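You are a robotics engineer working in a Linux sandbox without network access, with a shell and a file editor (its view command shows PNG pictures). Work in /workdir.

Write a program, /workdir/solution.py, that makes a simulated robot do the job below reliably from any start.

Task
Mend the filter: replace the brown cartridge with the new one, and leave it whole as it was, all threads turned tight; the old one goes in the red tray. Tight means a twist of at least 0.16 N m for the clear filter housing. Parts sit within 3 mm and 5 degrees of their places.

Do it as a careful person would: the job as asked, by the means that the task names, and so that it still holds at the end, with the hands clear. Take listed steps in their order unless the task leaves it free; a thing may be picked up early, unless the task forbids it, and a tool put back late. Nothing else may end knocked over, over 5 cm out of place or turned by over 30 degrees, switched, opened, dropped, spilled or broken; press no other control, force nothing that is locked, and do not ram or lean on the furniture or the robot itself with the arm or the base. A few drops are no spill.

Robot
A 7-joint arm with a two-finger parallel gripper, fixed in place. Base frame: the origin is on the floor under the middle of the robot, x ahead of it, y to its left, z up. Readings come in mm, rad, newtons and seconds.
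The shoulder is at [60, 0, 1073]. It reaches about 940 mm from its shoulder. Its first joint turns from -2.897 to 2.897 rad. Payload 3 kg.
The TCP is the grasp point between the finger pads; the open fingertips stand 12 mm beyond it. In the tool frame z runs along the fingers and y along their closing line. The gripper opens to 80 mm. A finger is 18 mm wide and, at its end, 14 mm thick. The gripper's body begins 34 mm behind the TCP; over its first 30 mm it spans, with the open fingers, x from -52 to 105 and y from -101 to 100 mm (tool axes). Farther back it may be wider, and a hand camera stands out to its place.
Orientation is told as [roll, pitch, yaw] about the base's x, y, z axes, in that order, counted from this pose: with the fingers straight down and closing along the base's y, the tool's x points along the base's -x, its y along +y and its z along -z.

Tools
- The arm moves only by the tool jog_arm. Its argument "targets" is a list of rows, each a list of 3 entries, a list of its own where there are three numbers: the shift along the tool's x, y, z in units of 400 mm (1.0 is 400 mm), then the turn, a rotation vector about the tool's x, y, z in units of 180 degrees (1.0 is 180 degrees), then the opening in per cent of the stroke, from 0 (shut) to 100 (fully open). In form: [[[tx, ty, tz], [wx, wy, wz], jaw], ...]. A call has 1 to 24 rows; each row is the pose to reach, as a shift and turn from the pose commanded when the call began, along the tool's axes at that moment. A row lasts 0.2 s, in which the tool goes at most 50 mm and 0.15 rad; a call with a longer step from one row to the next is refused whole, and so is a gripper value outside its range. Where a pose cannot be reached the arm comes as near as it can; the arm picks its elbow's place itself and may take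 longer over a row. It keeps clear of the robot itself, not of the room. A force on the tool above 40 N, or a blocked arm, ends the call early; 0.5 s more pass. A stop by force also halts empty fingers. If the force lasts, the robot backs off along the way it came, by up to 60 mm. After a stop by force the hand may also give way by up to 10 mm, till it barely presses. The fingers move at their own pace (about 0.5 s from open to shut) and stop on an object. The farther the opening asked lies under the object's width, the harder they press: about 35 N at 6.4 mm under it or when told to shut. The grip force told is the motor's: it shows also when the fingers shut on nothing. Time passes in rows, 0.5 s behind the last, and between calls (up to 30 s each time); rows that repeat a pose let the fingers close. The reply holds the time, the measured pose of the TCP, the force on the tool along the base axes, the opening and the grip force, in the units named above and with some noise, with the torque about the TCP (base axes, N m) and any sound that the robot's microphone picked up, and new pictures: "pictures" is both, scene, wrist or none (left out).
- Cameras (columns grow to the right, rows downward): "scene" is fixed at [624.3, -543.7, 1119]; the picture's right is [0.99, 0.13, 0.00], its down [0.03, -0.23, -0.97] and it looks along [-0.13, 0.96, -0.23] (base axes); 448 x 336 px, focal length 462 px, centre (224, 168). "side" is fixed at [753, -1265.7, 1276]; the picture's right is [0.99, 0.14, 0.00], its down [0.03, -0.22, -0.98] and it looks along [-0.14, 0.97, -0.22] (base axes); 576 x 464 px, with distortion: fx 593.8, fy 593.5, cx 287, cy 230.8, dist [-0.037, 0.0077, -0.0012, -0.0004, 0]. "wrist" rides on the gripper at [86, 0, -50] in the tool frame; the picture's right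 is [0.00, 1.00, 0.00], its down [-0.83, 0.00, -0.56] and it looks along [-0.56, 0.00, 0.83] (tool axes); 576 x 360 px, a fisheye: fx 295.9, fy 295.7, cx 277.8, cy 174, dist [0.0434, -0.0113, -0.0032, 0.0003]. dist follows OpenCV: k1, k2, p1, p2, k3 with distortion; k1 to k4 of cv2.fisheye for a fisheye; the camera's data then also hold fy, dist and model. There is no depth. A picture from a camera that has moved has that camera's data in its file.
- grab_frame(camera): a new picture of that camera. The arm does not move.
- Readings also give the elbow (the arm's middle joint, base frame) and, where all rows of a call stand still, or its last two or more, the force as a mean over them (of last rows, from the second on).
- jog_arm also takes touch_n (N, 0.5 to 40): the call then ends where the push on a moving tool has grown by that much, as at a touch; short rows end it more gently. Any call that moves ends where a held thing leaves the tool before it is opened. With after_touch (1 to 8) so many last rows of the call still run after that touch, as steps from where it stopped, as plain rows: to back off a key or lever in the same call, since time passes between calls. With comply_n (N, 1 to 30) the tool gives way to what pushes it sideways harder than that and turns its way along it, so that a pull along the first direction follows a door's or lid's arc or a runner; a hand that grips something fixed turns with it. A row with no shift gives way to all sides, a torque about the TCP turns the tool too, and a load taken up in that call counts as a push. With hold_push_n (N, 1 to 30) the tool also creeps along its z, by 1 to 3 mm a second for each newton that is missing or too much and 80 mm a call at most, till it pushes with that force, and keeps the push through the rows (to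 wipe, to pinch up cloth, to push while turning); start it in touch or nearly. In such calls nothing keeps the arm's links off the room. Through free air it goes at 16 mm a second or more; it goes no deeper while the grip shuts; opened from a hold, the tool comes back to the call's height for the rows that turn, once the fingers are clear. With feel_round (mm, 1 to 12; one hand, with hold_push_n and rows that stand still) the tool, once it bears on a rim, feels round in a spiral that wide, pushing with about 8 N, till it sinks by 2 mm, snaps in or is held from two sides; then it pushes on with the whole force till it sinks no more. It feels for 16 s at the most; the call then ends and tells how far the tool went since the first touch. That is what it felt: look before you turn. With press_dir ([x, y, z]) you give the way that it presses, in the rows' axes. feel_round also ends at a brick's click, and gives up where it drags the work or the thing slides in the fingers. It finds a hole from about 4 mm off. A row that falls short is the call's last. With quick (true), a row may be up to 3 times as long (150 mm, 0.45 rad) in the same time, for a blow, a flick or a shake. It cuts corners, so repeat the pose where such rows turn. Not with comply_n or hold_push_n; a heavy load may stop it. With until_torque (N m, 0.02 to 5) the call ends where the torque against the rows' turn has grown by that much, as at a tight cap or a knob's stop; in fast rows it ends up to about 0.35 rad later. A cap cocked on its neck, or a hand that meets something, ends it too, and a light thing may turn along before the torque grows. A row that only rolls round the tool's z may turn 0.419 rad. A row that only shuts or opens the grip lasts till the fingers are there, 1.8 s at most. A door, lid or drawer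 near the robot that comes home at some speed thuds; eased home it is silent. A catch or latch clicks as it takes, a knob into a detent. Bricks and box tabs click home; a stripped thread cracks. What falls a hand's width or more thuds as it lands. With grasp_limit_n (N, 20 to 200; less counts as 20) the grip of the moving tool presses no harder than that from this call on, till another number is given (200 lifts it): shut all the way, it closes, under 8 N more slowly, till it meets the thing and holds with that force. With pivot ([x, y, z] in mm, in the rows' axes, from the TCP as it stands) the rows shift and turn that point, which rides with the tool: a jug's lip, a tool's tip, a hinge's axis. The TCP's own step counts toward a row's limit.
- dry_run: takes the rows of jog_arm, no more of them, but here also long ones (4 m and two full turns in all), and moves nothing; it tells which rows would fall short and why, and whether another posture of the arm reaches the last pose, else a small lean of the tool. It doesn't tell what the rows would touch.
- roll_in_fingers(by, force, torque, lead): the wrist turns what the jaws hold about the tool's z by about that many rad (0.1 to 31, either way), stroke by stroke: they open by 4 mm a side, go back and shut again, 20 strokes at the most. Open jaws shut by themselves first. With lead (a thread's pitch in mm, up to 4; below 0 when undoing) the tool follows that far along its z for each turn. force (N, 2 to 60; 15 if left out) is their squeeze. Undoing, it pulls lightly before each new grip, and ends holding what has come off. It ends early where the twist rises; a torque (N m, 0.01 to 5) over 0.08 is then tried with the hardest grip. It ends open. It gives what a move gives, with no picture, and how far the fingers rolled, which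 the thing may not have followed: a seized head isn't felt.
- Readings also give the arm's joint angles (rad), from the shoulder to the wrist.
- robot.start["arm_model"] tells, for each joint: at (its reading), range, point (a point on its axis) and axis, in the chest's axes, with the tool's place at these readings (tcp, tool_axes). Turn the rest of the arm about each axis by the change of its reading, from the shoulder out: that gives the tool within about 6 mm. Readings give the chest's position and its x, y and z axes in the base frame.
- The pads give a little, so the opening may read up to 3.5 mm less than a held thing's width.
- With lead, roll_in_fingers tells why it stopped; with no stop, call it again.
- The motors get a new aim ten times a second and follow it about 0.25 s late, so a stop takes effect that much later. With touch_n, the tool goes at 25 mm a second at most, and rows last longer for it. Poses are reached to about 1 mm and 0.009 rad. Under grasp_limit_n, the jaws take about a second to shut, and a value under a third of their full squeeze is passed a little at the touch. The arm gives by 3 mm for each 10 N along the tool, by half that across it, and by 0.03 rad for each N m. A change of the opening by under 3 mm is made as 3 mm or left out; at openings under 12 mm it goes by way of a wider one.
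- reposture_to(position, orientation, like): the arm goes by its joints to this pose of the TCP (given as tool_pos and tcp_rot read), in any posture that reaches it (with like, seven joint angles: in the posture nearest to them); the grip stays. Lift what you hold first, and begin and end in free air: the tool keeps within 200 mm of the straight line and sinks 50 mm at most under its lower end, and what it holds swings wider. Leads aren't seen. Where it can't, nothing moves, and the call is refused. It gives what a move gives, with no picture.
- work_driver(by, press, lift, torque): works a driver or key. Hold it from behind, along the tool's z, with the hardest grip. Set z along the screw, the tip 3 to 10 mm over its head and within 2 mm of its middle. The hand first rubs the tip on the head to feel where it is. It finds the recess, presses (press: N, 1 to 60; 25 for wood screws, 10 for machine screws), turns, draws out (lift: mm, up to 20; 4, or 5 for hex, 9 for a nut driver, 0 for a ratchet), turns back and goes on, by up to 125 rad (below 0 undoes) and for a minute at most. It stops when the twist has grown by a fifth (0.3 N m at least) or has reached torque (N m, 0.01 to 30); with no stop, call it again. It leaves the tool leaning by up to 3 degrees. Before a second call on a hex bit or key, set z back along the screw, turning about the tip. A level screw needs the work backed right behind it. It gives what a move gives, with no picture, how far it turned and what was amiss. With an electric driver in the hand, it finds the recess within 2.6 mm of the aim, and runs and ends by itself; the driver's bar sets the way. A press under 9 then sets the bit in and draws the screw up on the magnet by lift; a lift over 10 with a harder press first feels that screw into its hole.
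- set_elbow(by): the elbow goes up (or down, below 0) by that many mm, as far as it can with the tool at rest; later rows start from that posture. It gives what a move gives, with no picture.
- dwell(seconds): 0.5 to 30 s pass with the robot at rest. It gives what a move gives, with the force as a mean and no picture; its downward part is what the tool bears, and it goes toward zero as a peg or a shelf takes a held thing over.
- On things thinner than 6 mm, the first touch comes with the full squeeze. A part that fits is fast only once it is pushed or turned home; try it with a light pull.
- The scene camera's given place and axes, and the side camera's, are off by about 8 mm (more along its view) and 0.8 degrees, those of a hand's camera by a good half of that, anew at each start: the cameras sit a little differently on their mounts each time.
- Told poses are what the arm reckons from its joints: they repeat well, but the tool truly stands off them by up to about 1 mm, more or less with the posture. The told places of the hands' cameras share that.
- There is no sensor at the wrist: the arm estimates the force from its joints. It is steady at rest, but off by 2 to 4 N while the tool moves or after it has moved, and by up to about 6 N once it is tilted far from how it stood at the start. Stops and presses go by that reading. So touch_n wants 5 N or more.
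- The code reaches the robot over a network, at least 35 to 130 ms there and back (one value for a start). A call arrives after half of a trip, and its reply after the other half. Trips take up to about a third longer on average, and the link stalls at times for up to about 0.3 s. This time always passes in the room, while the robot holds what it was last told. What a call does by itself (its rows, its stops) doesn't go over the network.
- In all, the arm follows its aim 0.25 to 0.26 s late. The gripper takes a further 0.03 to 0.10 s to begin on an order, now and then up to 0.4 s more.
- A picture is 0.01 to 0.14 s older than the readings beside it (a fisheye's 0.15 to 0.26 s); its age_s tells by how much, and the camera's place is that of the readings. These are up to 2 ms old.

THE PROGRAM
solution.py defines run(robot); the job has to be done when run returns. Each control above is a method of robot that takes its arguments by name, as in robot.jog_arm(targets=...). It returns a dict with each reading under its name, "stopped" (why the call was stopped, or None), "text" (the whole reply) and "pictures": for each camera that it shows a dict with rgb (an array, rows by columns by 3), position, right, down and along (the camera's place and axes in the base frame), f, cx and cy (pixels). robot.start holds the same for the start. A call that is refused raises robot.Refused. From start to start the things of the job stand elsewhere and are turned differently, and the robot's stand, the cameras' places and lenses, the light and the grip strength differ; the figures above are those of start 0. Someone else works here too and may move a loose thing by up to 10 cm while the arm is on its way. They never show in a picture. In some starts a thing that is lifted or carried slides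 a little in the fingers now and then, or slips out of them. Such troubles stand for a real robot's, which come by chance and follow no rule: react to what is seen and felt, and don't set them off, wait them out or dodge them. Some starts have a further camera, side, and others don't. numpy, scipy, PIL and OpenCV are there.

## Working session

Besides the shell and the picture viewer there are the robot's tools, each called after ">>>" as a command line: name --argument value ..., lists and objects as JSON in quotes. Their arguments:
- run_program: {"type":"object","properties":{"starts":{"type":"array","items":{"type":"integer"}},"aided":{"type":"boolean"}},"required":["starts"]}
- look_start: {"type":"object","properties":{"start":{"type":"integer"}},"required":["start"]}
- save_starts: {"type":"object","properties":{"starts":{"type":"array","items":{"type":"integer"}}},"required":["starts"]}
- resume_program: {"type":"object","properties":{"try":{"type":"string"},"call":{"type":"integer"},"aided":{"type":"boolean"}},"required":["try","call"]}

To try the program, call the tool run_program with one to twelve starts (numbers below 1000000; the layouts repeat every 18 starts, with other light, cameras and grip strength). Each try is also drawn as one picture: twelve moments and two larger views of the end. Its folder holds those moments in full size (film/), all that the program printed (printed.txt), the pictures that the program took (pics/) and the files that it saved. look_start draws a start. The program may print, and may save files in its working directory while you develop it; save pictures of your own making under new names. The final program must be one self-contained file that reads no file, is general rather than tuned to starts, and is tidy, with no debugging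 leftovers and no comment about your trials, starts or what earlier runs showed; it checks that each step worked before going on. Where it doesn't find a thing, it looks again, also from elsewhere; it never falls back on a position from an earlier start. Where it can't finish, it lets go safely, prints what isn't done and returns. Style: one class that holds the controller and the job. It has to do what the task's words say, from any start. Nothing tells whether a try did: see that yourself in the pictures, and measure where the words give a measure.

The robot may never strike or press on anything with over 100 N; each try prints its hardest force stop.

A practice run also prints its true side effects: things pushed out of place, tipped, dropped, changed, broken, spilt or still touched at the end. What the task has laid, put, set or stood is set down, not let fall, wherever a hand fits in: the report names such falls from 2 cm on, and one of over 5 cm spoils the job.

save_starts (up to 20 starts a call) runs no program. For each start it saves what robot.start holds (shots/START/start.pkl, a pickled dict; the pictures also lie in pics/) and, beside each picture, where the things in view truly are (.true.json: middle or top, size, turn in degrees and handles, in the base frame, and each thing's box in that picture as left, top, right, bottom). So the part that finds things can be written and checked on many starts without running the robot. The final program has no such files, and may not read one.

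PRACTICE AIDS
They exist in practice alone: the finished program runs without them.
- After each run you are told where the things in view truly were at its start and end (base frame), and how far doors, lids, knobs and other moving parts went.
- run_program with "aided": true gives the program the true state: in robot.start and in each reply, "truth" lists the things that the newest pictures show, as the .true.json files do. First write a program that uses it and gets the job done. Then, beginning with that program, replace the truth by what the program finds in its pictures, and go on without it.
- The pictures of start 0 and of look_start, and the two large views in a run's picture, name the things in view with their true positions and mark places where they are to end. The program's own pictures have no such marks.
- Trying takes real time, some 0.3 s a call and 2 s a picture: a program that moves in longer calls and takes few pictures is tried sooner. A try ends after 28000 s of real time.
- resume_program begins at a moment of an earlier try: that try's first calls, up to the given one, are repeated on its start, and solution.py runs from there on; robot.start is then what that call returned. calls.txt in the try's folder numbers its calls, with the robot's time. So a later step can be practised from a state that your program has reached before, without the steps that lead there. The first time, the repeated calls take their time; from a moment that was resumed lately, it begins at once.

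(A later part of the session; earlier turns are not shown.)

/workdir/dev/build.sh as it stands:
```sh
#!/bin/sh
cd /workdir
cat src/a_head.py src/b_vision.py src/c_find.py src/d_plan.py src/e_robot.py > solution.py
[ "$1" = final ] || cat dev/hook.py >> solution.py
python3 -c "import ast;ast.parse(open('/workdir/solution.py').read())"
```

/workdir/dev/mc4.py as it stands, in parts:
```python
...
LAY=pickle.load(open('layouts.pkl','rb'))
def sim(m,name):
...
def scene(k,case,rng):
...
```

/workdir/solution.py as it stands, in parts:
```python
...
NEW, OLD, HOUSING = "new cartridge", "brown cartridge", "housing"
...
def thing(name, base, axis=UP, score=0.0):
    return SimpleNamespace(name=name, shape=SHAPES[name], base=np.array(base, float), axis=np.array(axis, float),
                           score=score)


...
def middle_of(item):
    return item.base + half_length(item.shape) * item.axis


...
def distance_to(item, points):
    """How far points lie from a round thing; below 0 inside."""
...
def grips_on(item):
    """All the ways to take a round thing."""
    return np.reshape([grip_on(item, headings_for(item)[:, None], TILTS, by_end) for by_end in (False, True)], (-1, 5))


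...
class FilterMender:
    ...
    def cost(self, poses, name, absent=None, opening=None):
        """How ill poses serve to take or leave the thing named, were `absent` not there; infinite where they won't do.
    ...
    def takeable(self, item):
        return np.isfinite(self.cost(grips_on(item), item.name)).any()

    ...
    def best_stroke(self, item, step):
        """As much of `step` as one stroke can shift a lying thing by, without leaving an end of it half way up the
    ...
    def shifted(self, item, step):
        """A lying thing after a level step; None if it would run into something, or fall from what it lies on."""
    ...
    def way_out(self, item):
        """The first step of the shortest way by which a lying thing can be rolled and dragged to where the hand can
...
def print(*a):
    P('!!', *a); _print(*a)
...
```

>>> resume_program --try "058_start260" --call 131 --aided true

```text
start 260: the program ran to its end; ended at 538 s after 173 calls; force stops 0; side effects: none; picture: runs/065_start260/film.png
truly, at the start (base frame, mm): new cartridge middle [514.0, 674.0, 789.0], turned 144.0 degrees; clear filter housing middle [612.0, 506.0, 830.0], turned -45.0 degrees; brown cartridge middle [612.0, 506.0, 823.0], turned -45.0 degrees; red tray top [757.0, 368.0, 742.0], turned -45.0 degrees
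truly, at the end (base frame, mm): new cartridge middle [611.0, 504.0, 823.0], turned 71.0 degrees; clear filter housing middle [611.0, 504.0, 830.0], turned -48.0 degrees; brown cartridge middle [758.0, 370.0, 793.0], turned -44.0 degrees; red tray top [757.0, 368.0, 742.0], turned -45.0 degrees; filter foot middle [623.0, 497.0, 771.0], turned -47.0 degrees; blue filter mat middle [615.0, 509.0, 734.0], turned -45.0 degrees
The filter is mended.
END t=538 calls=173 pics=22 cpu=13
```

```bash
cd /workdir && grep -v "^  #" runs/065_start260/trace.txt | cut -c1-200 | head -70; cat dev/mc4.txt
```

```text
> review cpu 1
   note True p2 foot [610.35 503.89 766.  ] [0. 0. 1.] 0.85 true [624.0, 498.0, 771.0] tilt 0 yaw -44.0
   note True p2 tray [755.13 367.85 768.97] [0.71 0.71 0.  ] 0.98 true [757.0, 368.0, 753.0] tilt 0 yaw -45.0
   note True p2 housing [323.31 680.25 800.49] [0. 0. 1.] 0.78 true [325.0, 679.0, 799.0] tilt 0 yaw -18.0
   note True p2 new cartridge [509.94 578.56 760.6 ] [-0.5  -0.87 -0.01] 0.95 true [512.0, 579.0, 758.0] tilt 90 yaw 150.0
   note True p2 brown cartridge [757.82 369.66 794.28] [0. 0. 1.] 0.77 true [758.0, 370.0, 793.0] tilt 0 yaw -44.0
> fit_part new cartridge cpu 2
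> stand_up new cartridge cpu 2
> approach new cartridge cpu 6
   note True p3 new cartridge [510.59 578.71 761.04] [-0.49 -0.87 -0.  ] 0.96 true [512.0, 579.0, 758.0] tilt 90 yaw 150.0
> carry cpu 6
   held p4 new cartridge [-51.55   0.16   3.36] [ 1. -0.  0.] -> [-51.55   0.16   3.36] [ 1. -0.  0.] [466.01 620.51 785.14] true [465.0, 620.0, 782.0] tilt 90 yaw -120.0
   lowered 1.6
   note True p5 new cartridge [462.51 618.45 761.36] [ 0.87 -0.49  0.  ] 0.93 true [463.0, 619.0, 758.0] tilt 90 yaw -120.0
> fit_part new cartridge cpu 7
> stand_up new cartridge cpu 7
> approach new cartridge cpu 9
   note True p6 new cartridge [462.93 618.4  760.71] [ 0.87 -0.49 -0.02] 1.00 true [463.0, 619.0, 758.0] tilt 90 yaw -120.0
> carry cpu 9
   held p7 new cartridge [64.28  0.02 46.24] [-0.84  0.   -0.55] -> [64.28  0.02 46.24] [-0.84  0.   -0.55] [444.64 620.68 816.1 ] true [442.0, 622.0, 815.0] tilt 1 yaw 75.0
   lowered 0.5
   note True p8 new cartridge [447.12 616.74 790.34] [0. 0. 1.] 0.87 true [442.0, 622.0, 789.0] tilt 0 yaw 75.0
> fit_part new cartridge cpu 10
> approach new cartridge cpu 10
   note True p9 new cartridge [441.35 622.79 790.42] [0. 0. 1.] 0.89 true [442.0, 622.0, 789.0] tilt 0 yaw 75.0
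   note True p10 new cartridge [440.75 622.67 790.47] [0. 0. 1.] 0.97 true [442.0, 622.0, 789.0] tilt 0 yaw 75.0
> carry foot cpu 10
   held p11 new cartridge [-0.16  0.21 83.33] [-0. -0. -1.] -> [-0.16  0.21 83.33] [-0. -0. -1.] [610.53 503.85 870.07] true [611.0, 504.0, 869.0] tilt 0 yaw 74.0
   note True p11 foot [610.86 504.15 766.02] [0. 0. 1.] 0.99 true [624.0, 498.0, 771.0] tilt 0 yaw -44.0
   lowered -0.2
   note True p12 new cartridge [611.4  504.53 824.48] [0. 0. 1.] 0.84 true [612.0, 504.0, 823.0] tilt 0 yaw 74.0
> fit_part housing cpu 11
> approach housing cpu 11
   note True p13 housing [324.26 680.   800.44] [0. 0. 1.] 0.83 true [325.0, 679.0, 799.0] tilt 0 yaw -18.0
   note True p14 housing [324.47 679.72 800.49] [0. 0. 1.] 0.89 true [325.0, 679.0, 799.0] tilt 0 yaw -18.0
> carry foot cpu 11
   held p15 housing [ -0.91   0.01 125.9 ] [ 0.01  0.   -1.  ] -> [ -0.91   0.01 125.9 ] [ 0.01  0.   -1.  ] [610.94 503.97 972.59] true [611.0, 503.0, 972.0] tilt 0 yaw -45.0
   note True p15 foot [610.51 504.11 765.93] [0. 0. 1.] 0.82 true [624.0, 498.0, 771.0] tilt 0 yaw -44.0
   lowered 0.6
   note True p16 housing [610.55 504.07 839.31] [0. 0. 1.] 0.86 true [612.0, 504.0, 839.0] tilt 0 yaw -44.0
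> screw_housing_on cpu 12
> approach housing cpu 12
   note True p17 housing [610.35 504.   839.51] [0. 0. 1.] 0.91 true [612.0, 504.0, 839.0] tilt 0 yaw -44.0
   note True p18 housing [610.81 503.98 839.4 ] [0. 0. 1.] 0.95 true [612.0, 504.0, 839.0] tilt 0 yaw -44.0
   top 900.1 seen 899.9264423762221
> review cpu 13
   note True p21 foot [610.06 504.08 766.02] [0. 0. 1.] 0.99 true [623.0, 497.0, 771.0] tilt 0 yaw -47.0
   note True p21 tray [755.33 367.72 768.98] [0.71 0.71 0.  ] 0.98 true [757.0, 368.0, 753.0] tilt 0 yaw -45.0
   note True p21 housing [610.03 503.85 830.6 ] [0. 0. 1.] 0.85 true [611.0, 504.0, 830.0] tilt 0 yaw -48.0
   note True p21 brown cartridge [757.61 369.66 794.33] [0. 0. 1.] 0.77 true [758.0, 370.0, 793.0] tilt 0 yaw -44.0
!! The filter is mended.
 0 n:2   7.3 10s | n:-   0.0  7s | n:-   0.0  7s | h:2   3.7  3s | n:2   6.8 10s | n:2   8.3 11s | n:2   7.2 10s | h:1   2.4  1s
 1 n:2   5.0  8s | n:2   5.1  7s | n:2   4.2  7s | h:2   4.0  3s | n:2   4.4  7s | n:2   5.9  7s | n:2   4.7  7s | h:2   3.9  2s
 2 n:-   0.0  4s | n:2   6.5  7s | n:2   6.8  7s | h:2   2.9  2s | n:-   0.0  4s | n:-   0.0  5s | n:-   0.0  4s | h:2   3.1  2s
 3 n:2   6.7  7s | n:2   6.9  7s | n:2   7.0  8s | h:1   1.7  1s | n:2   6.6  7s | n:1   4.7  2s | n:2   7.5  7s | h:2   2.4  2s
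 4 n:1   1.8  3s | n:2   3.0 10s | n:2   2.8  9s | h:2   3.7  3s | n:2   3.5  9s | n:2   3.1 10s | n:2   3.0  8s | h:2   2.2  3s
 5 n:2   5.5 10s | n:2   5.4 10s | n:2   7.3 10s | h:1   1.9  1s | n:2   6.4  9s | n:2   7.0  9s | n:2   7.5  9s | h:1   2.8  1s
 6 n:1   2.5  2s | n:2   3.6  9s | n:2   3.3  8s | h:2   2.6  3s | n:2   3.7  9s | n:2   4.2  8s | n:2   4.7  8s | h:1   1.5  0s
 7 n:2   5.2 10s | n:-   0.0  5s | n:2   6.3  8s | h:2   2.4  2s | n:1   3.0  2s | n:2   5.5 10s | n:2   6.3  8s | h:2   3.4  3s
 8 n:2   4.1  6s | n:1   3.2  2s | n:2   4.5  6s | h:2   4.2  2s | n:2   5.4  7s | n:2   5.7  7s | n:2   7.5  7s | h:2   4.8  2s
 9 n:1   2.0  2s | n:2   4.3  7s | n:2   4.2  8s | h:1   2.4  0s | n:2   3.2  7s | n:2   3.3  8s | n:2   4.2  7s | h:1   2.2  1s
10 n:2   6.2  6s | n:-   0.0  4s | n:-   0.0  4s | h:1   1.5  1s | n:2   5.5  8s | n:2   5.6  7s | n:2   6.2  7s | h:2   3.1  2s
11 n:-   0.0  5s | n:-   0.0  5s | n:-   0.0  5s | h:2   2.9  3s | n:2   8.8  8s | n:2   9.0  8s | n:2   8.2  8s | h:2   2.7  2s
12 n:2   8.8  6s | n:2   7.8  6s | n:-   0.0  3s | h:2   4.6  2s | n:2   7.9  6s | n:-   0.0  3s | n:2   8.2  6s | h:2   4.0  2s
13 n:2   4.8  6s | n:-   0.0  4s | n:2   5.7  7s | h:2   3.9  2s | n:2   4.0  7s | n:2   5.1  7s | n:2   8.0  7s | h:2   3.4  2s
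14 n:2   3.6 11s | n:2   3.9 10s | n:2   4.9  8s | h:1   2.4  0s | n:2   3.6  9s | n:2   3.4 10s | n:2   3.8 10s | h:1   2.0  1s
15 n:2   8.4 10s | n:2   7.0 10s | n:2   7.6 10s | h:1   2.0  1s | n:2   8.0  9s | n:2   6.7 10s | n:2   6.1 10s | h:2   3.2  3s
16 n:2   6.2 10s | n:2   6.1 10s | n:2   7.4 10s | h:1   1.5  0s | n:-   0.0  6s | n:2   6.8  9s | n:2   6.1 10s | h:2   2.6  3s
17 n:2   5.9  6s | n:2   4.0  6s | n:2   5.4  7s | h:1   2.5  1s | n:1   3.3  3s | n:2   7.2  7s | n:2   5.9  7s | h:2   4.0  2s
[(('new', '-'), 16), (('new', '1'), 7), (('new', '2'), 85), (('off', '1'), 13), (('off', '2'), 23)]
```

```bash
cd /workdir/dev && cat > mc5.py <<'EOF'
from mc4 import *
def one(k):
    rng=np.random.default_rng(k); out=[]
    for j in range(8):
        case=('new','off')[j%4==3]
        m,name=scene(k,case,rng); it=m.things[name]
        if m.takeable(it): continue
        l=LAY[k]; F=m.things['foot'].base; uv=lambda p:(round((p-F)@l['u']),round((p-F)@l['v']))
        line='%2d at %s dir %.1f housing %s dist %.0f: '%(k,uv(middle_of(it)),np.arctan2(it.axis@l['v'],it.axis@l['u']),uv(m.things[HOUSING].base),distance_to(m.things[HOUSING],middle_of(it)))
        free=np.isfinite(m.cost(grips_on(it),name,HOUSING)).any(); line+='without housing %s; '%free
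        for n in range(8):
            step=m.way_out(it)
            if step is None: line+='no way'; break
            step,_,_=m.best_stroke(it,step); it=m.shifted(it,step) or thing(name,it.base+step,it.axis); m.things[name]=it
            if m.takeable(it):
                o=sim(m,name); line+='%d strokes, then %s'%(n+1,'X' if o[-1] is None else len(o)); break
        out.append(line)
    return out
if __name__=='__main__':
    for k in (0,2,7,10,11,12,13,16):
        for x in one(k): print(x,flush=True)
EOF
nohup python3 mc5.py > mc5.txt 2>&1 &
cd /workdir && dev/build.sh && cat dev/fault.py >> solution.py && echo "KINDS=['new']" >> solution.py
```

```text
(no output)
```

>>> run_program --starts '[270,271,272,277,278,280,281,282,283,285,286,287]' --aided true

```text
start 270: the program ran to its end; ended at 544 s after 295 calls; force stops 0; side effects: none; picture: runs/066_start270/film.png
truly, at the start (base frame, mm): new cartridge middle [469.0, 448.0, 789.0], turned -9.0 degrees; clear filter housing middle [541.0, 364.0, 830.0], turned -45.0 degrees; brown cartridge middle [541.0, 364.0, 823.0], turned -45.0 degrees; red tray top [686.0, 226.0, 742.0], turned -45.0 degrees
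truly, at the end (base frame, mm): new cartridge middle [542.0, 366.0, 823.0], turned -121.0 degrees; clear filter housing middle [542.0, 366.0, 830.0], turned -38.0 degrees; brown cartridge middle [685.0, 226.0, 793.0], turned -47.0 degrees; red tray top [686.0, 227.0, 742.0], turned -45.0 degrees; filter foot middle [554.0, 360.0, 771.0], turned -45.0 degrees; blue filter mat middle [545.0, 368.0, 734.0], turned -45.0 degrees
FAULT ('new', 18)
DROP new cartridge [-41.89  48.21  55.86]
Setback: the new cartridge slipped out of the fingers.
The filter is mended.
END t=544 calls=295 pics=40 cpu=37

start 271: the program ran to its end; ended at 445 s after 254 calls; force stops 0; side effects: none; picture: runs/066_start271/film.png
truly, at the start (base frame, mm): new cartridge middle [586.0, 578.0, 789.0], turned -11.0 degrees; clear filter housing middle [682.0, 435.0, 830.0], turned -45.0 degrees; brown cartridge middle [682.0, 435.0, 823.0], turned -45.0 degrees; red tray top [827.0, 297.0, 742.0], turned -45.0 degrees; filter foot middle [695.0, 429.0, 771.0], turned -45.0 degrees; blue filter mat middle [686.0, 438.0, 734.0], turned -45.0 degrees
truly, at the end (base frame, mm): new cartridge middle [683.0, 434.0, 823.0], turned -18.0 degrees; clear filter housing middle [683.0, 435.0, 830.0], turned -38.0 degrees; brown cartridge middle [829.0, 296.0, 793.0], turned -58.0 degrees; red tray top [828.0, 297.0, 742.0], turned -45.0 degrees; filter foot middle [695.0, 429.0, 771.0], turned -45.0 degrees; blue filter mat middle [686.0, 438.0, 734.0], turned -45.0 degrees
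FAULT ('new', 5)
DROP new cartridge [-91.03 131.76  24.  ]
Setback: the new cartridge slipped out of the fingers.
The filter is mended.
END t=445 calls=254 pics=34 cpu=25

start 272: the program ran to its end; ended at 454 s after 256 calls; force stops 0; side effects: none; picture: runs/066_start272/film.png
truly, at the start (base frame, mm): new cartridge middle [470.0, 681.0, 789.0], turned -107.0 degrees; clear filter housing middle [576.0, 470.0, 830.0], turned -45.0 degrees; brown cartridge middle [576.0, 470.0, 823.0], turned -45.0 degrees; red tray top [721.0, 332.0, 742.0], turned -45.0 degrees; red tray middle [721.0, 332.0, 753.0], turned -45.0 degrees
truly, at the end (base frame, mm): new cartridge middle [576.0, 469.0, 823.0], turned -124.0 degrees; clear filter housing middle [576.0, 469.0, 830.0], turned -39.0 degrees; brown cartridge middle [720.0, 331.0, 793.0], turned -46.0 degrees; red tray top [721.0, 332.0, 742.0], turned -45.0 degrees; filter foot middle [588.0, 463.0, 771.0], turned -47.0 degrees; blue filter mat middle [580.0, 474.0, 734.0], turned -45.0 degrees
FAULT ('new', 9)
DROP new cartridge [-97.43 186.95  47.92]
Setback: the new cartridge slipped out of the fingers.
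The filter is mended.
END t=454 calls=256 pics=34 cpu=25

start 277: the program ran to its end; ended at 452 s after 252 calls; force stops 0; side effects: none; picture: runs/066_start277/film.png
truly, at the start (base frame, mm): new cartridge middle [284.0, 556.0, 789.0], turned 140.0 degrees; clear filter housing middle [470.0, 435.0, 830.0], turned -45.0 degrees; brown cartridge middle [470.0, 435.0, 823.0], turned -45.0 degrees; red tray top [615.0, 297.0, 742.0], turned -45.0 degrees; filter foot middle [482.0, 429.0, 771.0], turned -45.0 degrees; blue filter mat middle [474.0, 438.0, 734.0], turned -45.0 degrees; red tray middle [615.0, 297.0, 753.0], turned -45.0 degrees; tap filter leaflet middle [621.0, 696.0, 863.0], turned -33.0 degrees
truly, at the end (base frame, mm): new cartridge middle [470.0, 434.0, 823.0], turned 148.0 degrees; clear filter housing middle [470.0, 434.0, 830.0], turned -37.0 degrees; brown cartridge middle [614.0, 295.0, 793.0], turned -49.0 degrees; red tray top [615.0, 297.0, 742.0], turned -45.0 degrees; filter foot middle [482.0, 429.0, 771.0], turned -45.0 degrees; blue filter mat middle [474.0, 438.0, 734.0], turned -45.0 degrees
FAULT ('new', 17)
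DROP new cartridge [-121.6    77.61   48.16]
Setback: the new cartridge slipped out of the fingers.
The filter is mended.
END t=452 calls=252 pics=34 cpu=26

start 278: the program ran to its end; ended at 448 s after 258 calls; force stops 0; side effects: none; picture: runs/066_start278/film.png
truly, at the start (base frame, mm): new cartridge middle [514.0, 674.0, 789.0], turned 144.0 degrees; clear filter housing middle [612.0, 506.0, 830.0], turned -45.0 degrees; brown cartridge middle [612.0, 506.0, 823.0], turned -45.0 degrees; red tray top [757.0, 368.0, 742.0], turned -45.0 degrees
truly, at the end (base frame, mm): new cartridge middle [611.0, 506.0, 823.0], turned 134.0 degrees; clear filter housing middle [612.0, 506.0, 830.0], turned -58.0 degrees; brown cartridge middle [757.0, 369.0, 793.0], turned -45.0 degrees; red tray top [757.0, 368.0, 742.0], turned -45.0 degrees; filter foot middle [624.0, 500.0, 771.0], turned -45.0 degrees; blue filter mat middle [615.0, 509.0, 734.0], turned -45.0 degrees
FAULT ('new', 8)
DROP new cartridge [-77.73 128.98  30.95]
Setback: the new cartridge slipped out of the fingers.
The filter is mended.
END t=448 calls=258 pics=34 cpu=23

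start 280: the program ran to its end; ended at 497 s after 274 calls; force stops 0; side effects: none; picture: runs/066_start280/film.png
truly, at the start (base frame, mm): new cartridge middle [289.0, 578.0, 789.0], turned -26.0 degrees; clear filter housing middle [470.0, 506.0, 830.0], turned -45.0 degrees; brown cartridge middle [470.0, 506.0, 823.0], turned -45.0 degrees; red tray top [615.0, 368.0, 742.0], turned -45.0 degrees; filter foot middle [482.0, 500.0, 771.0], turned -45.0 degrees; blue filter mat middle [474.0, 509.0, 734.0], turned -45.0 degrees; red tray middle [615.0, 368.0, 753.0], turned -45.0 degrees
truly, at the end (base frame, mm): new cartridge middle [470.0, 505.0, 823.0], turned -25.0 degrees; clear filter housing middle [470.0, 505.0, 830.0], turned -4.0 degrees; brown cartridge middle [616.0, 367.0, 793.0], turned -48.0 degrees; red tray top [615.0, 367.0, 742.0], turned -45.0 degrees; filter foot middle [482.0, 499.0, 771.0], turned -45.0 degrees; blue filter mat middle [474.0, 509.0, 734.0], turned -45.0 degrees
FAULT ('new', 10)
Setback: the housing slipped out of the fingers.
DROP new cartridge [-121.28   47.98   31.28]
Setback: the new cartridge slipped out of the fingers.
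The filter is mended.
END t=497 calls=274 pics=39 cpu=37

start 281: the program ran to its end; ended at 547 s after 297 calls; force stops 0; side effects: none; picture: runs/066_start281/film.png
truly, at the start (base frame, mm): new cartridge middle [421.0, 614.0, 789.0], turned -158.0 degrees; clear filter housing middle [506.0, 541.0, 830.0], turned -45.0 degrees; brown cartridge middle [506.0, 541.0, 823.0], turned -45.0 degrees; red tray top [651.0, 403.0, 742.0], turned -45.0 degrees
truly, at the end (base frame, mm): new cartridge middle [505.0, 541.0, 823.0], turned 60.0 degrees; clear filter housing middle [506.0, 541.0, 830.0], turned -51.0 degrees; brown cartridge middle [651.0, 404.0, 793.0], turned -47.0 degrees; red tray top [651.0, 403.0, 742.0], turned -45.0 degrees; filter foot middle [518.0, 535.0, 771.0], turned -46.0 degrees; blue filter mat middle [509.0, 545.0, 734.0], turned -45.0 degrees
FAULT ('new', 16)
DROP new cartridge [-48.16  41.02  56.17]
Setback: the new cartridge slipped out of the fingers.
The filter is mended.
END t=547 calls=297 pics=40 cpu=32

start 282: the program ran to its end; ended at 533 s after 287 calls; force stops 0; side effects: none; picture: runs/066_start282/film.png
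truly, at the start (base frame, mm): new cartridge middle [386.0, 653.0, 789.0], turned 16.0 degrees; clear filter housing middle [576.0, 541.0, 830.0], turned -45.0 degrees; brown cartridge middle [576.0, 541.0, 823.0], turned -45.0 degrees; red tray top [721.0, 403.0, 742.0], turned -45.0 degrees; filter foot middle [588.0, 535.0, 771.0], turned -45.0 degrees; blue filter mat middle [580.0, 544.0, 734.0], turned -45.0 degrees; red tray middle [721.0, 403.0, 753.0], turned -45.0 degrees
truly, at the end (base frame, mm): new cartridge middle [578.0, 542.0, 823.0], turned -122.0 degrees; clear filter housing middle [577.0, 542.0, 830.0], turned -24.0 degrees; brown cartridge middle [721.0, 403.0, 793.0], turned -45.0 degrees; red tray top [721.0, 403.0, 742.0], turned -45.0 degrees; filter foot middle [589.0, 536.0, 771.0], turned -45.0 degrees; blue filter mat middle [580.0, 545.0, 734.0], turned -45.0 degrees
FAULT ('new', 15)
DROP new cartridge [-183.99  107.5   133.07]
Setback: the new cartridge slipped out of the fingers.
The filter is mended.
END t=533 calls=287 pics=40 cpu=36

start 283: the program ran to its end; ended at 526 s after 291 calls; force stops 0; side effects: none; picture: runs/066_start283/film.png
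truly, at the start (base frame, mm): new cartridge middle [359.0, 557.0, 750.0], turned 128.0 degrees; clear filter housing middle [647.0, 470.0, 830.0], turned -45.0 degrees; brown cartridge middle [647.0, 470.0, 823.0], turned -45.0 degrees; red tray top [792.0, 332.0, 742.0], turned -45.0 degrees
truly, at the end (base frame, mm): new cartridge middle [646.0, 471.0, 823.0], turned -55.0 degrees; clear filter housing middle [647.0, 471.0, 830.0], turned -37.0 degrees; brown cartridge middle [793.0, 334.0, 793.0], turned -44.0 degrees; red tray top [792.0, 333.0, 742.0], turned -45.0 degrees; filter foot middle [659.0, 465.0, 771.0], turned -45.0 degrees; blue filter mat middle [650.0, 474.0, 734.0], turned -45.0 degrees
FAULT ('new', 5)
DROP new cartridge [-135.41  111.28   32.62]
Setback: the new cartridge slipped out of the fingers.
The filter is mended.
END t=526 calls=291 pics=40 cpu=30

start 285: the program ran to its end; ended at 601 s after 322 calls; force stops 0; side effects: none; picture: runs/066_start285/film.png
truly, at the start (base frame, mm): new cartridge middle [503.0, 474.0, 789.0], turned 140.0 degrees; clear filter housing middle [541.0, 364.0, 830.0], turned -45.0 degrees; brown cartridge middle [541.0, 364.0, 823.0], turned -45.0 degrees; red tray top [686.0, 226.0, 742.0], turned -45.0 degrees; filter foot middle [553.0, 358.0, 771.0], turned -45.0 degrees; blue filter mat middle [544.0, 368.0, 734.0], turned -45.0 degrees
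truly, at the end (base frame, mm): new cartridge middle [539.0, 362.0, 823.0], turned 22.0 degrees; clear filter housing middle [540.0, 362.0, 830.0], turned -38.0 degrees; brown cartridge middle [686.0, 226.0, 793.0], turned -47.0 degrees; red tray top [686.0, 226.0, 742.0], turned -45.0 degrees; filter foot middle [552.0, 356.0, 771.0], turned -45.0 degrees; blue filter mat middle [544.0, 367.0, 734.0], turned -45.0 degrees
FAULT ('new', 18)
DROP new cartridge [-21.06  63.41  55.78]
Setback: the new cartridge slipped out of the fingers.
Setback: the new cartridge slipped out of the fingers.
The filter is mended.
END t=601 calls=322 pics=45 cpu=45

start 286: the program ran to its end; ended at 290 s after 149 calls; force stops 0; side effects: cartridge new on the floor; picture: runs/066_start286/film.png
truly, at the start (base frame, mm): new cartridge middle [366.0, 436.0, 789.0], turned -103.0 degrees; clear filter housing middle [506.0, 400.0, 830.0], turned -45.0 degrees; brown cartridge middle [506.0, 400.0, 823.0], turned -45.0 degrees; red tray top [651.0, 262.0, 742.0], turned -45.0 degrees; filter foot middle [518.0, 394.0, 771.0], turned -45.0 degrees; blue filter mat middle [509.0, 403.0, 734.0], turned -45.0 degrees
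truly, at the end (base frame, mm): new cartridge middle [370.0, 112.0, 20.0], turned 151.0 degrees; clear filter housing middle [419.0, 556.0, 807.0], turned -32.0 degrees; brown cartridge middle [648.0, 259.0, 793.0], turned -49.0 degrees; red tray top [651.0, 262.0, 742.0], turned -45.0 degrees; red tray middle [651.0, 262.0, 753.0], turned -45.0 degrees; filter foot middle [518.0, 394.0, 771.0], turned -45.0 degrees; blue filter mat middle [509.0, 403.0, 734.0], turned -45.0 degrees
FAULT ('new', 19)
DROP new cartridge [-68.77  18.95  49.31]
Setback: the new cartridge slipped out of the fingers.
Not done: fit the new cartridge; screw the housing on tight.
END t=290 calls=149 pics=26 cpu=31

start 287: the program ran to its end; ended at 450 s after 258 calls; force stops 0; side effects: none; picture: runs/066_start287/film.png
truly, at the start (base frame, mm): new cartridge middle [547.0, 690.0, 789.0], turned -65.0 degrees; clear filter housing middle [612.0, 506.0, 830.0], turned -45.0 degrees; brown cartridge middle [612.0, 506.0, 823.0], turned -45.0 degrees; red tray top [757.0, 368.0, 742.0], turned -45.0 degrees
truly, at the end (base frame, mm): new cartridge middle [612.0, 506.0, 823.0], turned -64.0 degrees; clear filter housing middle [611.0, 506.0, 830.0], turned -60.0 degrees; brown cartridge middle [757.0, 368.0, 793.0], turned -46.0 degrees; red tray top [757.0, 368.0, 742.0], turned -45.0 degrees; filter foot middle [623.0, 499.0, 771.0], turned -47.0 degrees; blue filter mat middle [615.0, 509.0, 734.0], turned -45.0 degrees
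truly, parts that move: pizza box lid flap turns from 90 (shut) to 0 (open) degrees: 0 at the start, 0 to 0 on the way, 0 at the end
FAULT ('new', 20)
DROP new cartridge [-29.15  80.83  47.12]
Setback: the new cartridge slipped out of the fingers.
The filter is mended.
END t=450 calls=258 pics=34 cpu=23
```

```bash
cd /workdir; cat dev/mc5.txt
```

```text
 0 at (-81, 53) dir -2.3 housing (-226, -8) dist 128: without housing False; 1 strokes, then 2
 0 at (-100, -21) dir 1.5 housing (-226, -8) dist 98: without housing True; 1 strokes, then 1
 2 at (-248, -75) dir -1.2 housing (-169, -37) dist 59: without housing True; 1 strokes, then 2
 2 at (-252, 10) dir -1.8 housing (-169, -37) dist 66: without housing True; 2 strokes, then 2
 2 at (-256, 37) dir -1.7 housing (-169, -37) dist 84: without housing True; 1 strokes, then 2
 2 at (-149, 57) dir 1.6 housing (-169, -37) dist 67: without housing True; 1 strokes, then 2
 7 at (-162, -29) dir -0.8 housing (-141, 48) dist 51: without housing True; 1 strokes, then 2
10 at (-75, -45) dir 2.0 housing (-170, 48) dist 104: without housing False; 1 strokes, then 2
10 at (-94, 35) dir 1.3 housing (-170, 48) dist 48: without housing False; 2 strokes, then 2
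11 at (-150, -10) dir -1.6 housing (-226, -36) dist 51: without housing True; 1 strokes, then 2
11 at (-227, 56) dir -2.2 housing (-226, -36) dist 63: without housing True; no way
11 at (-231, 60) dir -2.0 housing (-226, -36) dist 67: without housing True; no way
12 at (-235, 49) dir 1.9 housing (-141, 20) dist 69: without housing True; 3 strokes, then 2
12 at (-219, 4) dir -0.8 housing (-141, 20) dist 50: without housing True; 2 strokes, then 2
13 at (-259, 52) dir 1.5 housing (-325, -50) dist 93: without housing True; 2 strokes, then 2
16 at (-108, 62) dir -1.4 housing (-170, 48) dist 35: without housing True; 3 strokes, then 2
```

```bash
cd /workdir && cat dev/build.sh && dev/build.sh final && wc solution.py && awk 'length>120' solution.py | head && python3 -c "import ast;ast.parse(open('solution.py').read());print('ok')" && sed -n 1,330p solution.py
```

```text
#!/bin/sh
cd /workdir
cat src/a_head.py src/b_vision.py src/c_find.py src/d_plan.py src/e_robot.py > solution.py
[ "$1" = final ] || cat dev/hook.py >> solution.py
python3 -c "import ast;ast.parse(open('/workdir/solution.py').read())"
 1624 10053 83268 solution.py
ok
"""Replaces the cartridge of a tap filter.

Lengths are in mm, angles in rad, places in the base frame. Things are found by matching the outlines of their
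known shapes to the pictures. A round thing has a `base` (the middle of its open end) and an `axis` (towards its
closed end); a flat one has its middle as `base` and the direction of its long side as `axis`. A pose of the hand is
[x, y, z, heading, tilt]: the fingers close level, and `tilt` swings them from straight down towards `heading`.
"""
from collections import deque, namedtuple
from contextlib import suppress
from itertools import product
from types import SimpleNamespace

import cv2
import numpy as np
from scipy.optimize import least_squares
from scipy.spatial import ConvexHull
from scipy.spatial.transform import Rotation

UP = np.array([0.0, 0.0, 1.0])
RISE = np.array([0.0, 0.0, 1.0, 0.0, 0.0])


class Setback(Exception):
    """A step did not work out. The job goes on from whatever a new look shows."""


# ---------------------------------------------------------------- the things

NEW, OLD, HOUSING = "new cartridge", "brown cartridge", "housing"

# A piece of a round thing. Each end is None (no edge to see), JOINT (meets the next piece) or a free rim's bevel.
Piece = namedtuple("Piece", "colour radius low high ends")
# A rectangle with walls of `height` under it, leaning by `lean` about its long side.
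Plate = namedtuple("Plate", "colour length width height lean")
JOINT = "joint"


def cartridge_pieces(caps, pleats):
    return (Piece(caps, 20.0, 0.0, 8.5, (0.0, JOINT)),
            Piece(pleats, 19.2, 8.5, 94.0, (None, None)),
            Piece(caps, 20.0, 94.0, 103.0, (JOINT, 3.0)))


def housing_pieces(low):
    return (Piece("black", 29.0, low, low + 13.5, (0.5, JOINT)),
            Piece("clear", 27.5, low + 13.5, low + 120.0, (None, None)),
            Piece("black", 28.9, low + 120.0, low + 139.0, (JOINT, 2.0)))


SEAT = {NEW: 34.0, OLD: 34.0, HOUSING: 22.0}  # how high each part's base sits over the foot's
FOOT_TOP = Piece("grey", 61.7, 20.8, 21.0, (0.0, 0.0))
SHAPES = {
    NEW: cartridge_pieces("blue", "pale"),
    OLD: cartridge_pieces("olive", "brown"),
    HOUSING: housing_pieces(0.0),
    "foot": (FOOT_TOP, Piece("black", 23.4, 21.0, 34.0, (0.0, 1.5)), Piece("grey", 7.0, 34.0, 54.0, (None, None))),
    "foot's top": (FOOT_TOP,),
    "closed filter": (FOOT_TOP, *housing_pieces(SEAT[HOUSING])),
    "mat": Plate("blue", 560.0, 170.0, 0.0, 0.0),
    "tray": Plate("red", 126.0, 126.0, 30.0, 0.0),
    "leaflet": Plate("white", 420.0, 328.0, 0.0, 0.94),
}
SPOUT = np.linspace([0.0, 58.0, 63.0], [87.0, 70.0, 63.0], 12)  # along its top, in the foot's axes
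MAT_THICKNESS, TRAY_DEPTH = 8.0, 26.0
# How far a thing has to sink past what it goes over or into, on the way to its place.
PASSES_OVER = {(NEW, "foot"): 20.0, (HOUSING, "foot"): 106.0, (OLD, "tray"): TRAY_DEPTH}
SNAG = {NEW: 10.0, HOUSING: 1.5}  # a part that bears more than this above its seat may have missed the way in
THREAD, LEAD = 6 * np.pi, 3.0 / (2 * np.pi)  # the housing's thread: its whole turn, and mm for each rad

# ---------------------------------------------------------------- the robot

SHOULDER = np.array([60.0, 0.0, 1073.0])
UPPER_ARM, FOREARM, KINK = 326.6, 392.8, 0.21  # KINK: of the forearm against the line from elbow to wrist
STRETCH = 713.0  # how far the wrist may be from the shoulder
LEAST_BEND = 0.1  # of the hand against the forearm: a wrist that passes its dead centre may jam on the way back
CAMERA = np.array([86.0, 0.0, -50.0])
HEADINGS = (-1.6, 3.3)  # what the last joint allows, counted from the bearing of the hand
# A finger, from its tip backwards: tool z, and how far its two faces stand out from the pad.
FINGER = ((12.0, -1.5, 16.0), (-11.0, -1.5, 22.0), (-12.0, 4.0, 23.0), (-26.0, 14.0, 40.0), (-50.0, 14.0, 46.0))
GRIP_DEPTH = {NEW: 20.0, OLD: 20.0, HOUSING: 13.0}  # from the end at which a thing is taken to the TCP
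OPENING = {NEW: 64.0, OLD: 64.0, HOUSING: 80.0}
CLEARANCE = 24.0  # kept under and around a load, which may slide in the fingers
TILTS = np.array([0, 0.15, -0.15, 0.3, -0.3, 0.45, -0.45, 0.6, -0.6, 0.7, -0.7, 0.8, -0.8])
STROKE = 4.0  # how far the wrist turns the housing in one grip
TIGHT = (0.44, 0.34)  # N m, kept up, that count as tight before and at the thread's end; the foot stays put under them
PATIENCE = 8  # how many setbacks in a row are put up with
SEEN, SEEN_AGAIN = 0.48, 0.4  # the least likeness that counts as seeing a thing: anywhere, and where it is expected


# ---------------------------------------------------------------- geometry

def unit(v):
    return v / (np.linalg.norm(v, axis=-1, keepdims=True) + 1e-9)


def dot(a, b):
    return np.einsum("...i,...i->...", a, b)


def ramp(x, low, high):
    return np.clip((x - low) / (high - low), 0.0, 1.0)


def flat(heading):
    """The level unit vector(s) of a heading."""
    return np.stack([np.cos(heading), np.sin(heading), np.zeros_like(heading)], -1)


def heading_of(v):
    return float(np.arctan2(v[1], v[0]))


def thing(name, base, axis=UP, score=0.0):
    return SimpleNamespace(name=name, shape=SHAPES[name], base=np.array(base, float), axis=np.array(axis, float),
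                           score=score)


def half_length(shape):
    """How far a thing's middle lies from its base, along its axis."""
    return 0.0 if isinstance(shape, Plate) else shape[-1].high / 2


def middle_of(item):
    return item.base + half_length(item.shape) * item.axis


def ends_of(item):
    return np.array([item.base, 2 * middle_of(item) - item.base])


def stands(item):
    """Whether a thing stands on one of its ends."""
    return abs(item.axis[2]) > 0.97


def distance_to(item, points):
    """How far points lie from a round thing; below 0 inside."""
    offset = points - middle_of(item)
    height = offset @ item.axis
    radius = np.sqrt(np.maximum(dot(offset, offset) - height ** 2, 0))
    outside = np.array([radius - item.shape[0].radius, abs(height) - half_length(item.shape)])
    return np.hypot(*np.maximum(outside, 0)) + np.minimum(outside.max(0), 0)


def ring_about(axis, count):
    """Unit vectors, evenly spread, at right angles to an axis."""
    side, angles = unit(np.cross(axis, [0.1, 0.2, 1.0])), np.arange(count)[:, None] * 2 * np.pi / count
    return np.cos(angles) * side + np.sin(angles) * np.cross(axis, side)


def moved(item, freedom, amounts):
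    """Bases and axes of a thing after it went by `amounts` along the rows of `freedom` (shift, change of axis).

    A round thing swings about its middle."""
    change = amounts @ freedom
    axis = unit(item.axis + change[..., 3:])
    return item.base + change[..., :3] + half_length(item.shape) * (item.axis - axis), axis


def freedom_of(item, across, height=0.3):
    """The ways in which a thing at rest may be off, one row for each, scaled by how much."""
    rows = [[across, 0, 0, 0, 0, 0], [0, across, 0, 0, 0, 0], [0, 0, height, 0, 0, 0]]
    if not stands(item):
        side = unit(np.cross(UP, item.axis))
        if isinstance(item.shape, Plate):
            rows.append([0, 0, 0, *(side * 2 * across / item.shape.length)])
        else:
            rows[2][2] = max(height, across / 2)
            rows += [[0, 0, 0, *(side * across / 40)], [0, 0, 0, *(np.cross(item.axis, side) * across / 70)]]
    return np.array(rows, float)


# ---------------------------------------------------------------- pictures

def mounted(view, mount):
    """Place and axes of a view's camera, corrected by the six numbers of its mount."""
    return view.told_eye + view.told_axes @ mount[:3], view.told_axes @ Rotation.from_rotvec(mount[3:]).as_matrix()


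def project(view, points, camera=None):
    eye, axes = camera or (view.eye, view.axes)
    local = (points - eye) @ axes
    radius = np.hypot(local[..., 0], local[..., 1]) + 1e-9
    angle = np.minimum(np.arctan2(radius, local[..., 2]), 1.4)
    if view.fisheye:
        k, square = view.dist, angle * angle
        spread = angle * (1 + square * (k[0] + square * (k[1] + square * (k[2] + square * k[3]))))
    else:
        slope = np.tan(angle)
        square = np.minimum(slope * slope, 1.0)
        spread = slope * (1 + square * (view.dist[0] + square * view.dist[1]))
    return local[..., :2] * (spread / radius)[..., None] * view.focal + view.centre


def sample(image, pixels):
    """Interpolated values of a picture at any array of pixels; 0 outside of it."""
    count = pixels.size // 2
    grid = np.zeros((count // 1000 + 1, 1000, 2), np.float32)
    grid.reshape(-1, 2)[:count] = pixels.reshape(-1, 2)
    values = cv2.remap(image, grid, None, cv2.INTER_LINEAR)
    return values.reshape(-1, *image.shape[2:])[:count].reshape(pixels.shape[:-1] + image.shape[2:])


def tones_of(rgb):
    """Lightness, red against blue, and green against both; all as logarithms."""
    red, green, blue = np.moveaxis(np.log(rgb + 8.0), -1, 0)
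    return np.stack([(red + green + blue) / 3, red - blue, green - (red + blue) / 2], -1).astype(np.float32)


def colour_maps(tones, cast):
    """For each colour's name, how well every pixel fits it (0 to 1), given the camera's colour cast."""
    warm, green = tones[..., 1] - cast[0], tones[..., 2] - cast[1]
    light = np.exp(tones[..., 0] - np.percentile(tones[::4, ::4, 0], 75))
    red = ramp(-green, 0.08, 0.18) * ramp(warm, 0.2, 0.4)
    grey = ramp(warm, -0.28, -0.14) * ramp(warm, 0.36, 0.18)
    dull = ramp(abs(warm) * light, 0.3, 0.17) * ramp(green, -0.4, -0.25)
    return {
        "red": red,
        "blue": ramp(warm, -0.08, -0.22),
        "wood": ramp(warm, 0.1, 0.25) * (1 - red) * ramp(light, 0.1, 0.2),
        "grey": grey * ramp(light, 0.15, 0.3),
        "white": ramp(abs(warm), 0.25, 0.12) * ramp(light, 0.4, 0.6),
        "pale": ramp(warm, -0.28, -0.14) * ramp(warm, 0.55, 0.35) * ramp(light, 0.08, 0.2),
        "black": dull * ramp(light, 0.85, 0.5),
        "olive": dull * ramp(light, 1.5, 1.1) * ramp(warm, -0.28, -0.14),
        "brown": ramp(warm, 0.05, 0.25) * ramp(light, 0.9, 0.6) * ramp(green, -0.4, -0.25),
        "clear": np.ones_like(warm),
    }


def view_of(picture, cast=(0.0, 0.0), mount=None):
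    """A picture with its camera and colour maps. `usable` marks the pixels that show the table's side."""
    rgb = cv2.GaussianBlur(np.asarray(picture["rgb"], np.float32), (0, 0), 0.7)
    usable = np.zeros(rgb.shape[:2], np.float32)
    usable[3:-3, 3:-3] = 1
    view = SimpleNamespace(
        rgb=rgb, tones=tones_of(rgb), usable=usable, contrasts=(0.04, 0.25), fisheye=picture.get("model") == "fisheye",
        told_eye=np.array(picture["position"], float),
        told_axes=np.array([picture["right"], picture["down"], picture["along"]], float).T,
        focal=np.array([picture["f"], picture.get("fy", picture["f"])]),
        centre=np.array([picture["cx"], picture["cy"]]) - 0.5, dist=picture.get("dist", (0, 0)))
    view.colours = colour_maps(view.tones, cast)
    view.eye, view.axes = mounted(view, np.zeros(6) if mount is None else mount)
    return view


def mask_hand(view, position, rotation, opening):
    """Takes the fingers and the gripper's body out of a wrist view."""
    for side in (-1, 1):
        for section in zip(FINGER, FINGER[1:]):
            corners = np.array([[x, side * (opening / 2 + y), z] for z, *ys in section for y in ys for x in (-11, 11)])
            hull = cv2.convexHull(np.int32(project(view, position + corners @ rotation.T).round()))
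            cv2.fillConvexPoly(view.usable, hull, 0)
    rows, columns = np.indices(view.usable.shape)
    view.usable[rows > view.centre[1] + 178 - 40 * ((columns - view.centre[0]) / view.focal[0]) ** 2] = 0


# ---------------------------------------------------------------- outlines

def plate_outline(plate, base, axis, eye, count):
    along = axis[:, None]
    across = np.cos(plate.lean) * np.cross(UP, along) + np.sin(plate.lean) * UP
    steps = np.linspace(-0.42, 0.42, 2 * count)[:, None]
    points, normals = [], []
    sides = (along, plate.length), (across, plate.width)
    for (out, reach), (run, span) in (sides, sides[::-1]):
        for sign in (-1, 1):
            edge = base[:, None] + sign * reach / 2 * out + steps * span * run
            wall_in_view = dot(eye - edge, sign * out) > 0
            points.append(edge - plate.height * wall_in_view[..., None] * UP)
            normals.append(np.broadcast_to(sign * out, edge.shape))
    points = np.concatenate(points, 1)
    return [(plate.colour, points, np.concatenate(normals, 1), np.full(points.shape[:2], plate.width / 2))]


def round_outline(pieces, base, axis, eye, count):
    base, axis = base[:, None], axis[:, None]
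    eye_height = dot(eye - base, axis)[..., None]
    towards = eye - base - eye_height * axis
    distance = np.linalg.norm(towards, axis=-1, keepdims=True) + 1e-6
    towards = towards / distance
    aside = np.cross(axis, towards)
    parts = []
    for piece in pieces:
        tangent = np.arccos(np.minimum(piece.radius / distance, 1.0))
        length = piece.high - piece.low
        slant = distance / np.hypot(distance, eye_height - piece.low - length / 2)
        points, normals, depths = [], [], []
        rungs = max(1, round(count * length / 60))
        heights = np.tile(piece.low + length * (np.arange(rungs) + 0.5) / rungs, 2)[:, None]
        radial = np.cos(tangent) * towards + np.repeat([-1, 1], rungs)[:, None] * np.sin(tangent) * aside
        points.append(base + heights * axis + piece.radius * radial)
        normals.append(radial)
        depths.append(np.broadcast_to(piece.radius * (slant[..., 0] > 0.15), radial.shape[:2]))
        face_in_view = [eye_height < piece.low, eye_height > piece.high]
        faces = sum(seen for seen, end in zip(face_in_view, piece.ends) if end not in (None, JOINT))
        depth = (length * slant / 2 + faces * piece.radius * np.sqrt(1 - slant ** 2))[..., 0]
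        steps = np.linspace(-0.88, 0.88, round(count * (1.5 + piece.radius / 30)))[:, None]
        for sign, height, end, seen in zip((-1, 1), (piece.low, piece.high), piece.ends, face_in_view):
            if end is None:
                continue
            bevel = 0.0 if end == JOINT else end
            angle = np.where(seen & (end != JOINT), np.pi + steps * (np.pi - tangent), steps * tangent)
            radial = np.cos(angle) * towards + np.sin(angle) * aside
            rim = base + (height - sign * bevel) * axis + (piece.radius - bevel) * radial
            normal = unit(np.cross(np.cross(axis, radial), rim - eye))
            outwards = sign * axis + (radial if end != JOINT else 0.0)
            normal *= np.sign(dot(normal, outwards))[..., None]
            points.append(rim + bevel * normal)
            normals.append(normal)
            depths.append(np.broadcast_to(depth, rim.shape[:2]))
        parts.append((piece.colour, *(np.concatenate(values, 1) for values in (points, normals, depths))))
    return parts


def outline(shape, base, axis, eye, count):
    """For many poses of a shape, piece by piece: its colour, points on its outline as seen from `eye`, the outward
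    normals there, and how far inwards one stays on the piece (0 where the thing hides itself)."""
    if isinstance(shape, Plate):
        return plate_outline(shape, base, axis, eye, count)
    parts = round_outline(shape, base, axis, eye, count)
    for piece, (_, points, _, depth) in zip(shape, parts):
        others = [other for other in shape if other is not piece]
        depth[hidden(points, eye, others, base[:, None], axis[:, None])] = 0
    return parts


def hidden(points, eye, pieces, base, axis):
    """Which points lie behind one of these opaque pieces."""
    height, rise = dot(points - base, axis), dot(eye - points, axis)
```

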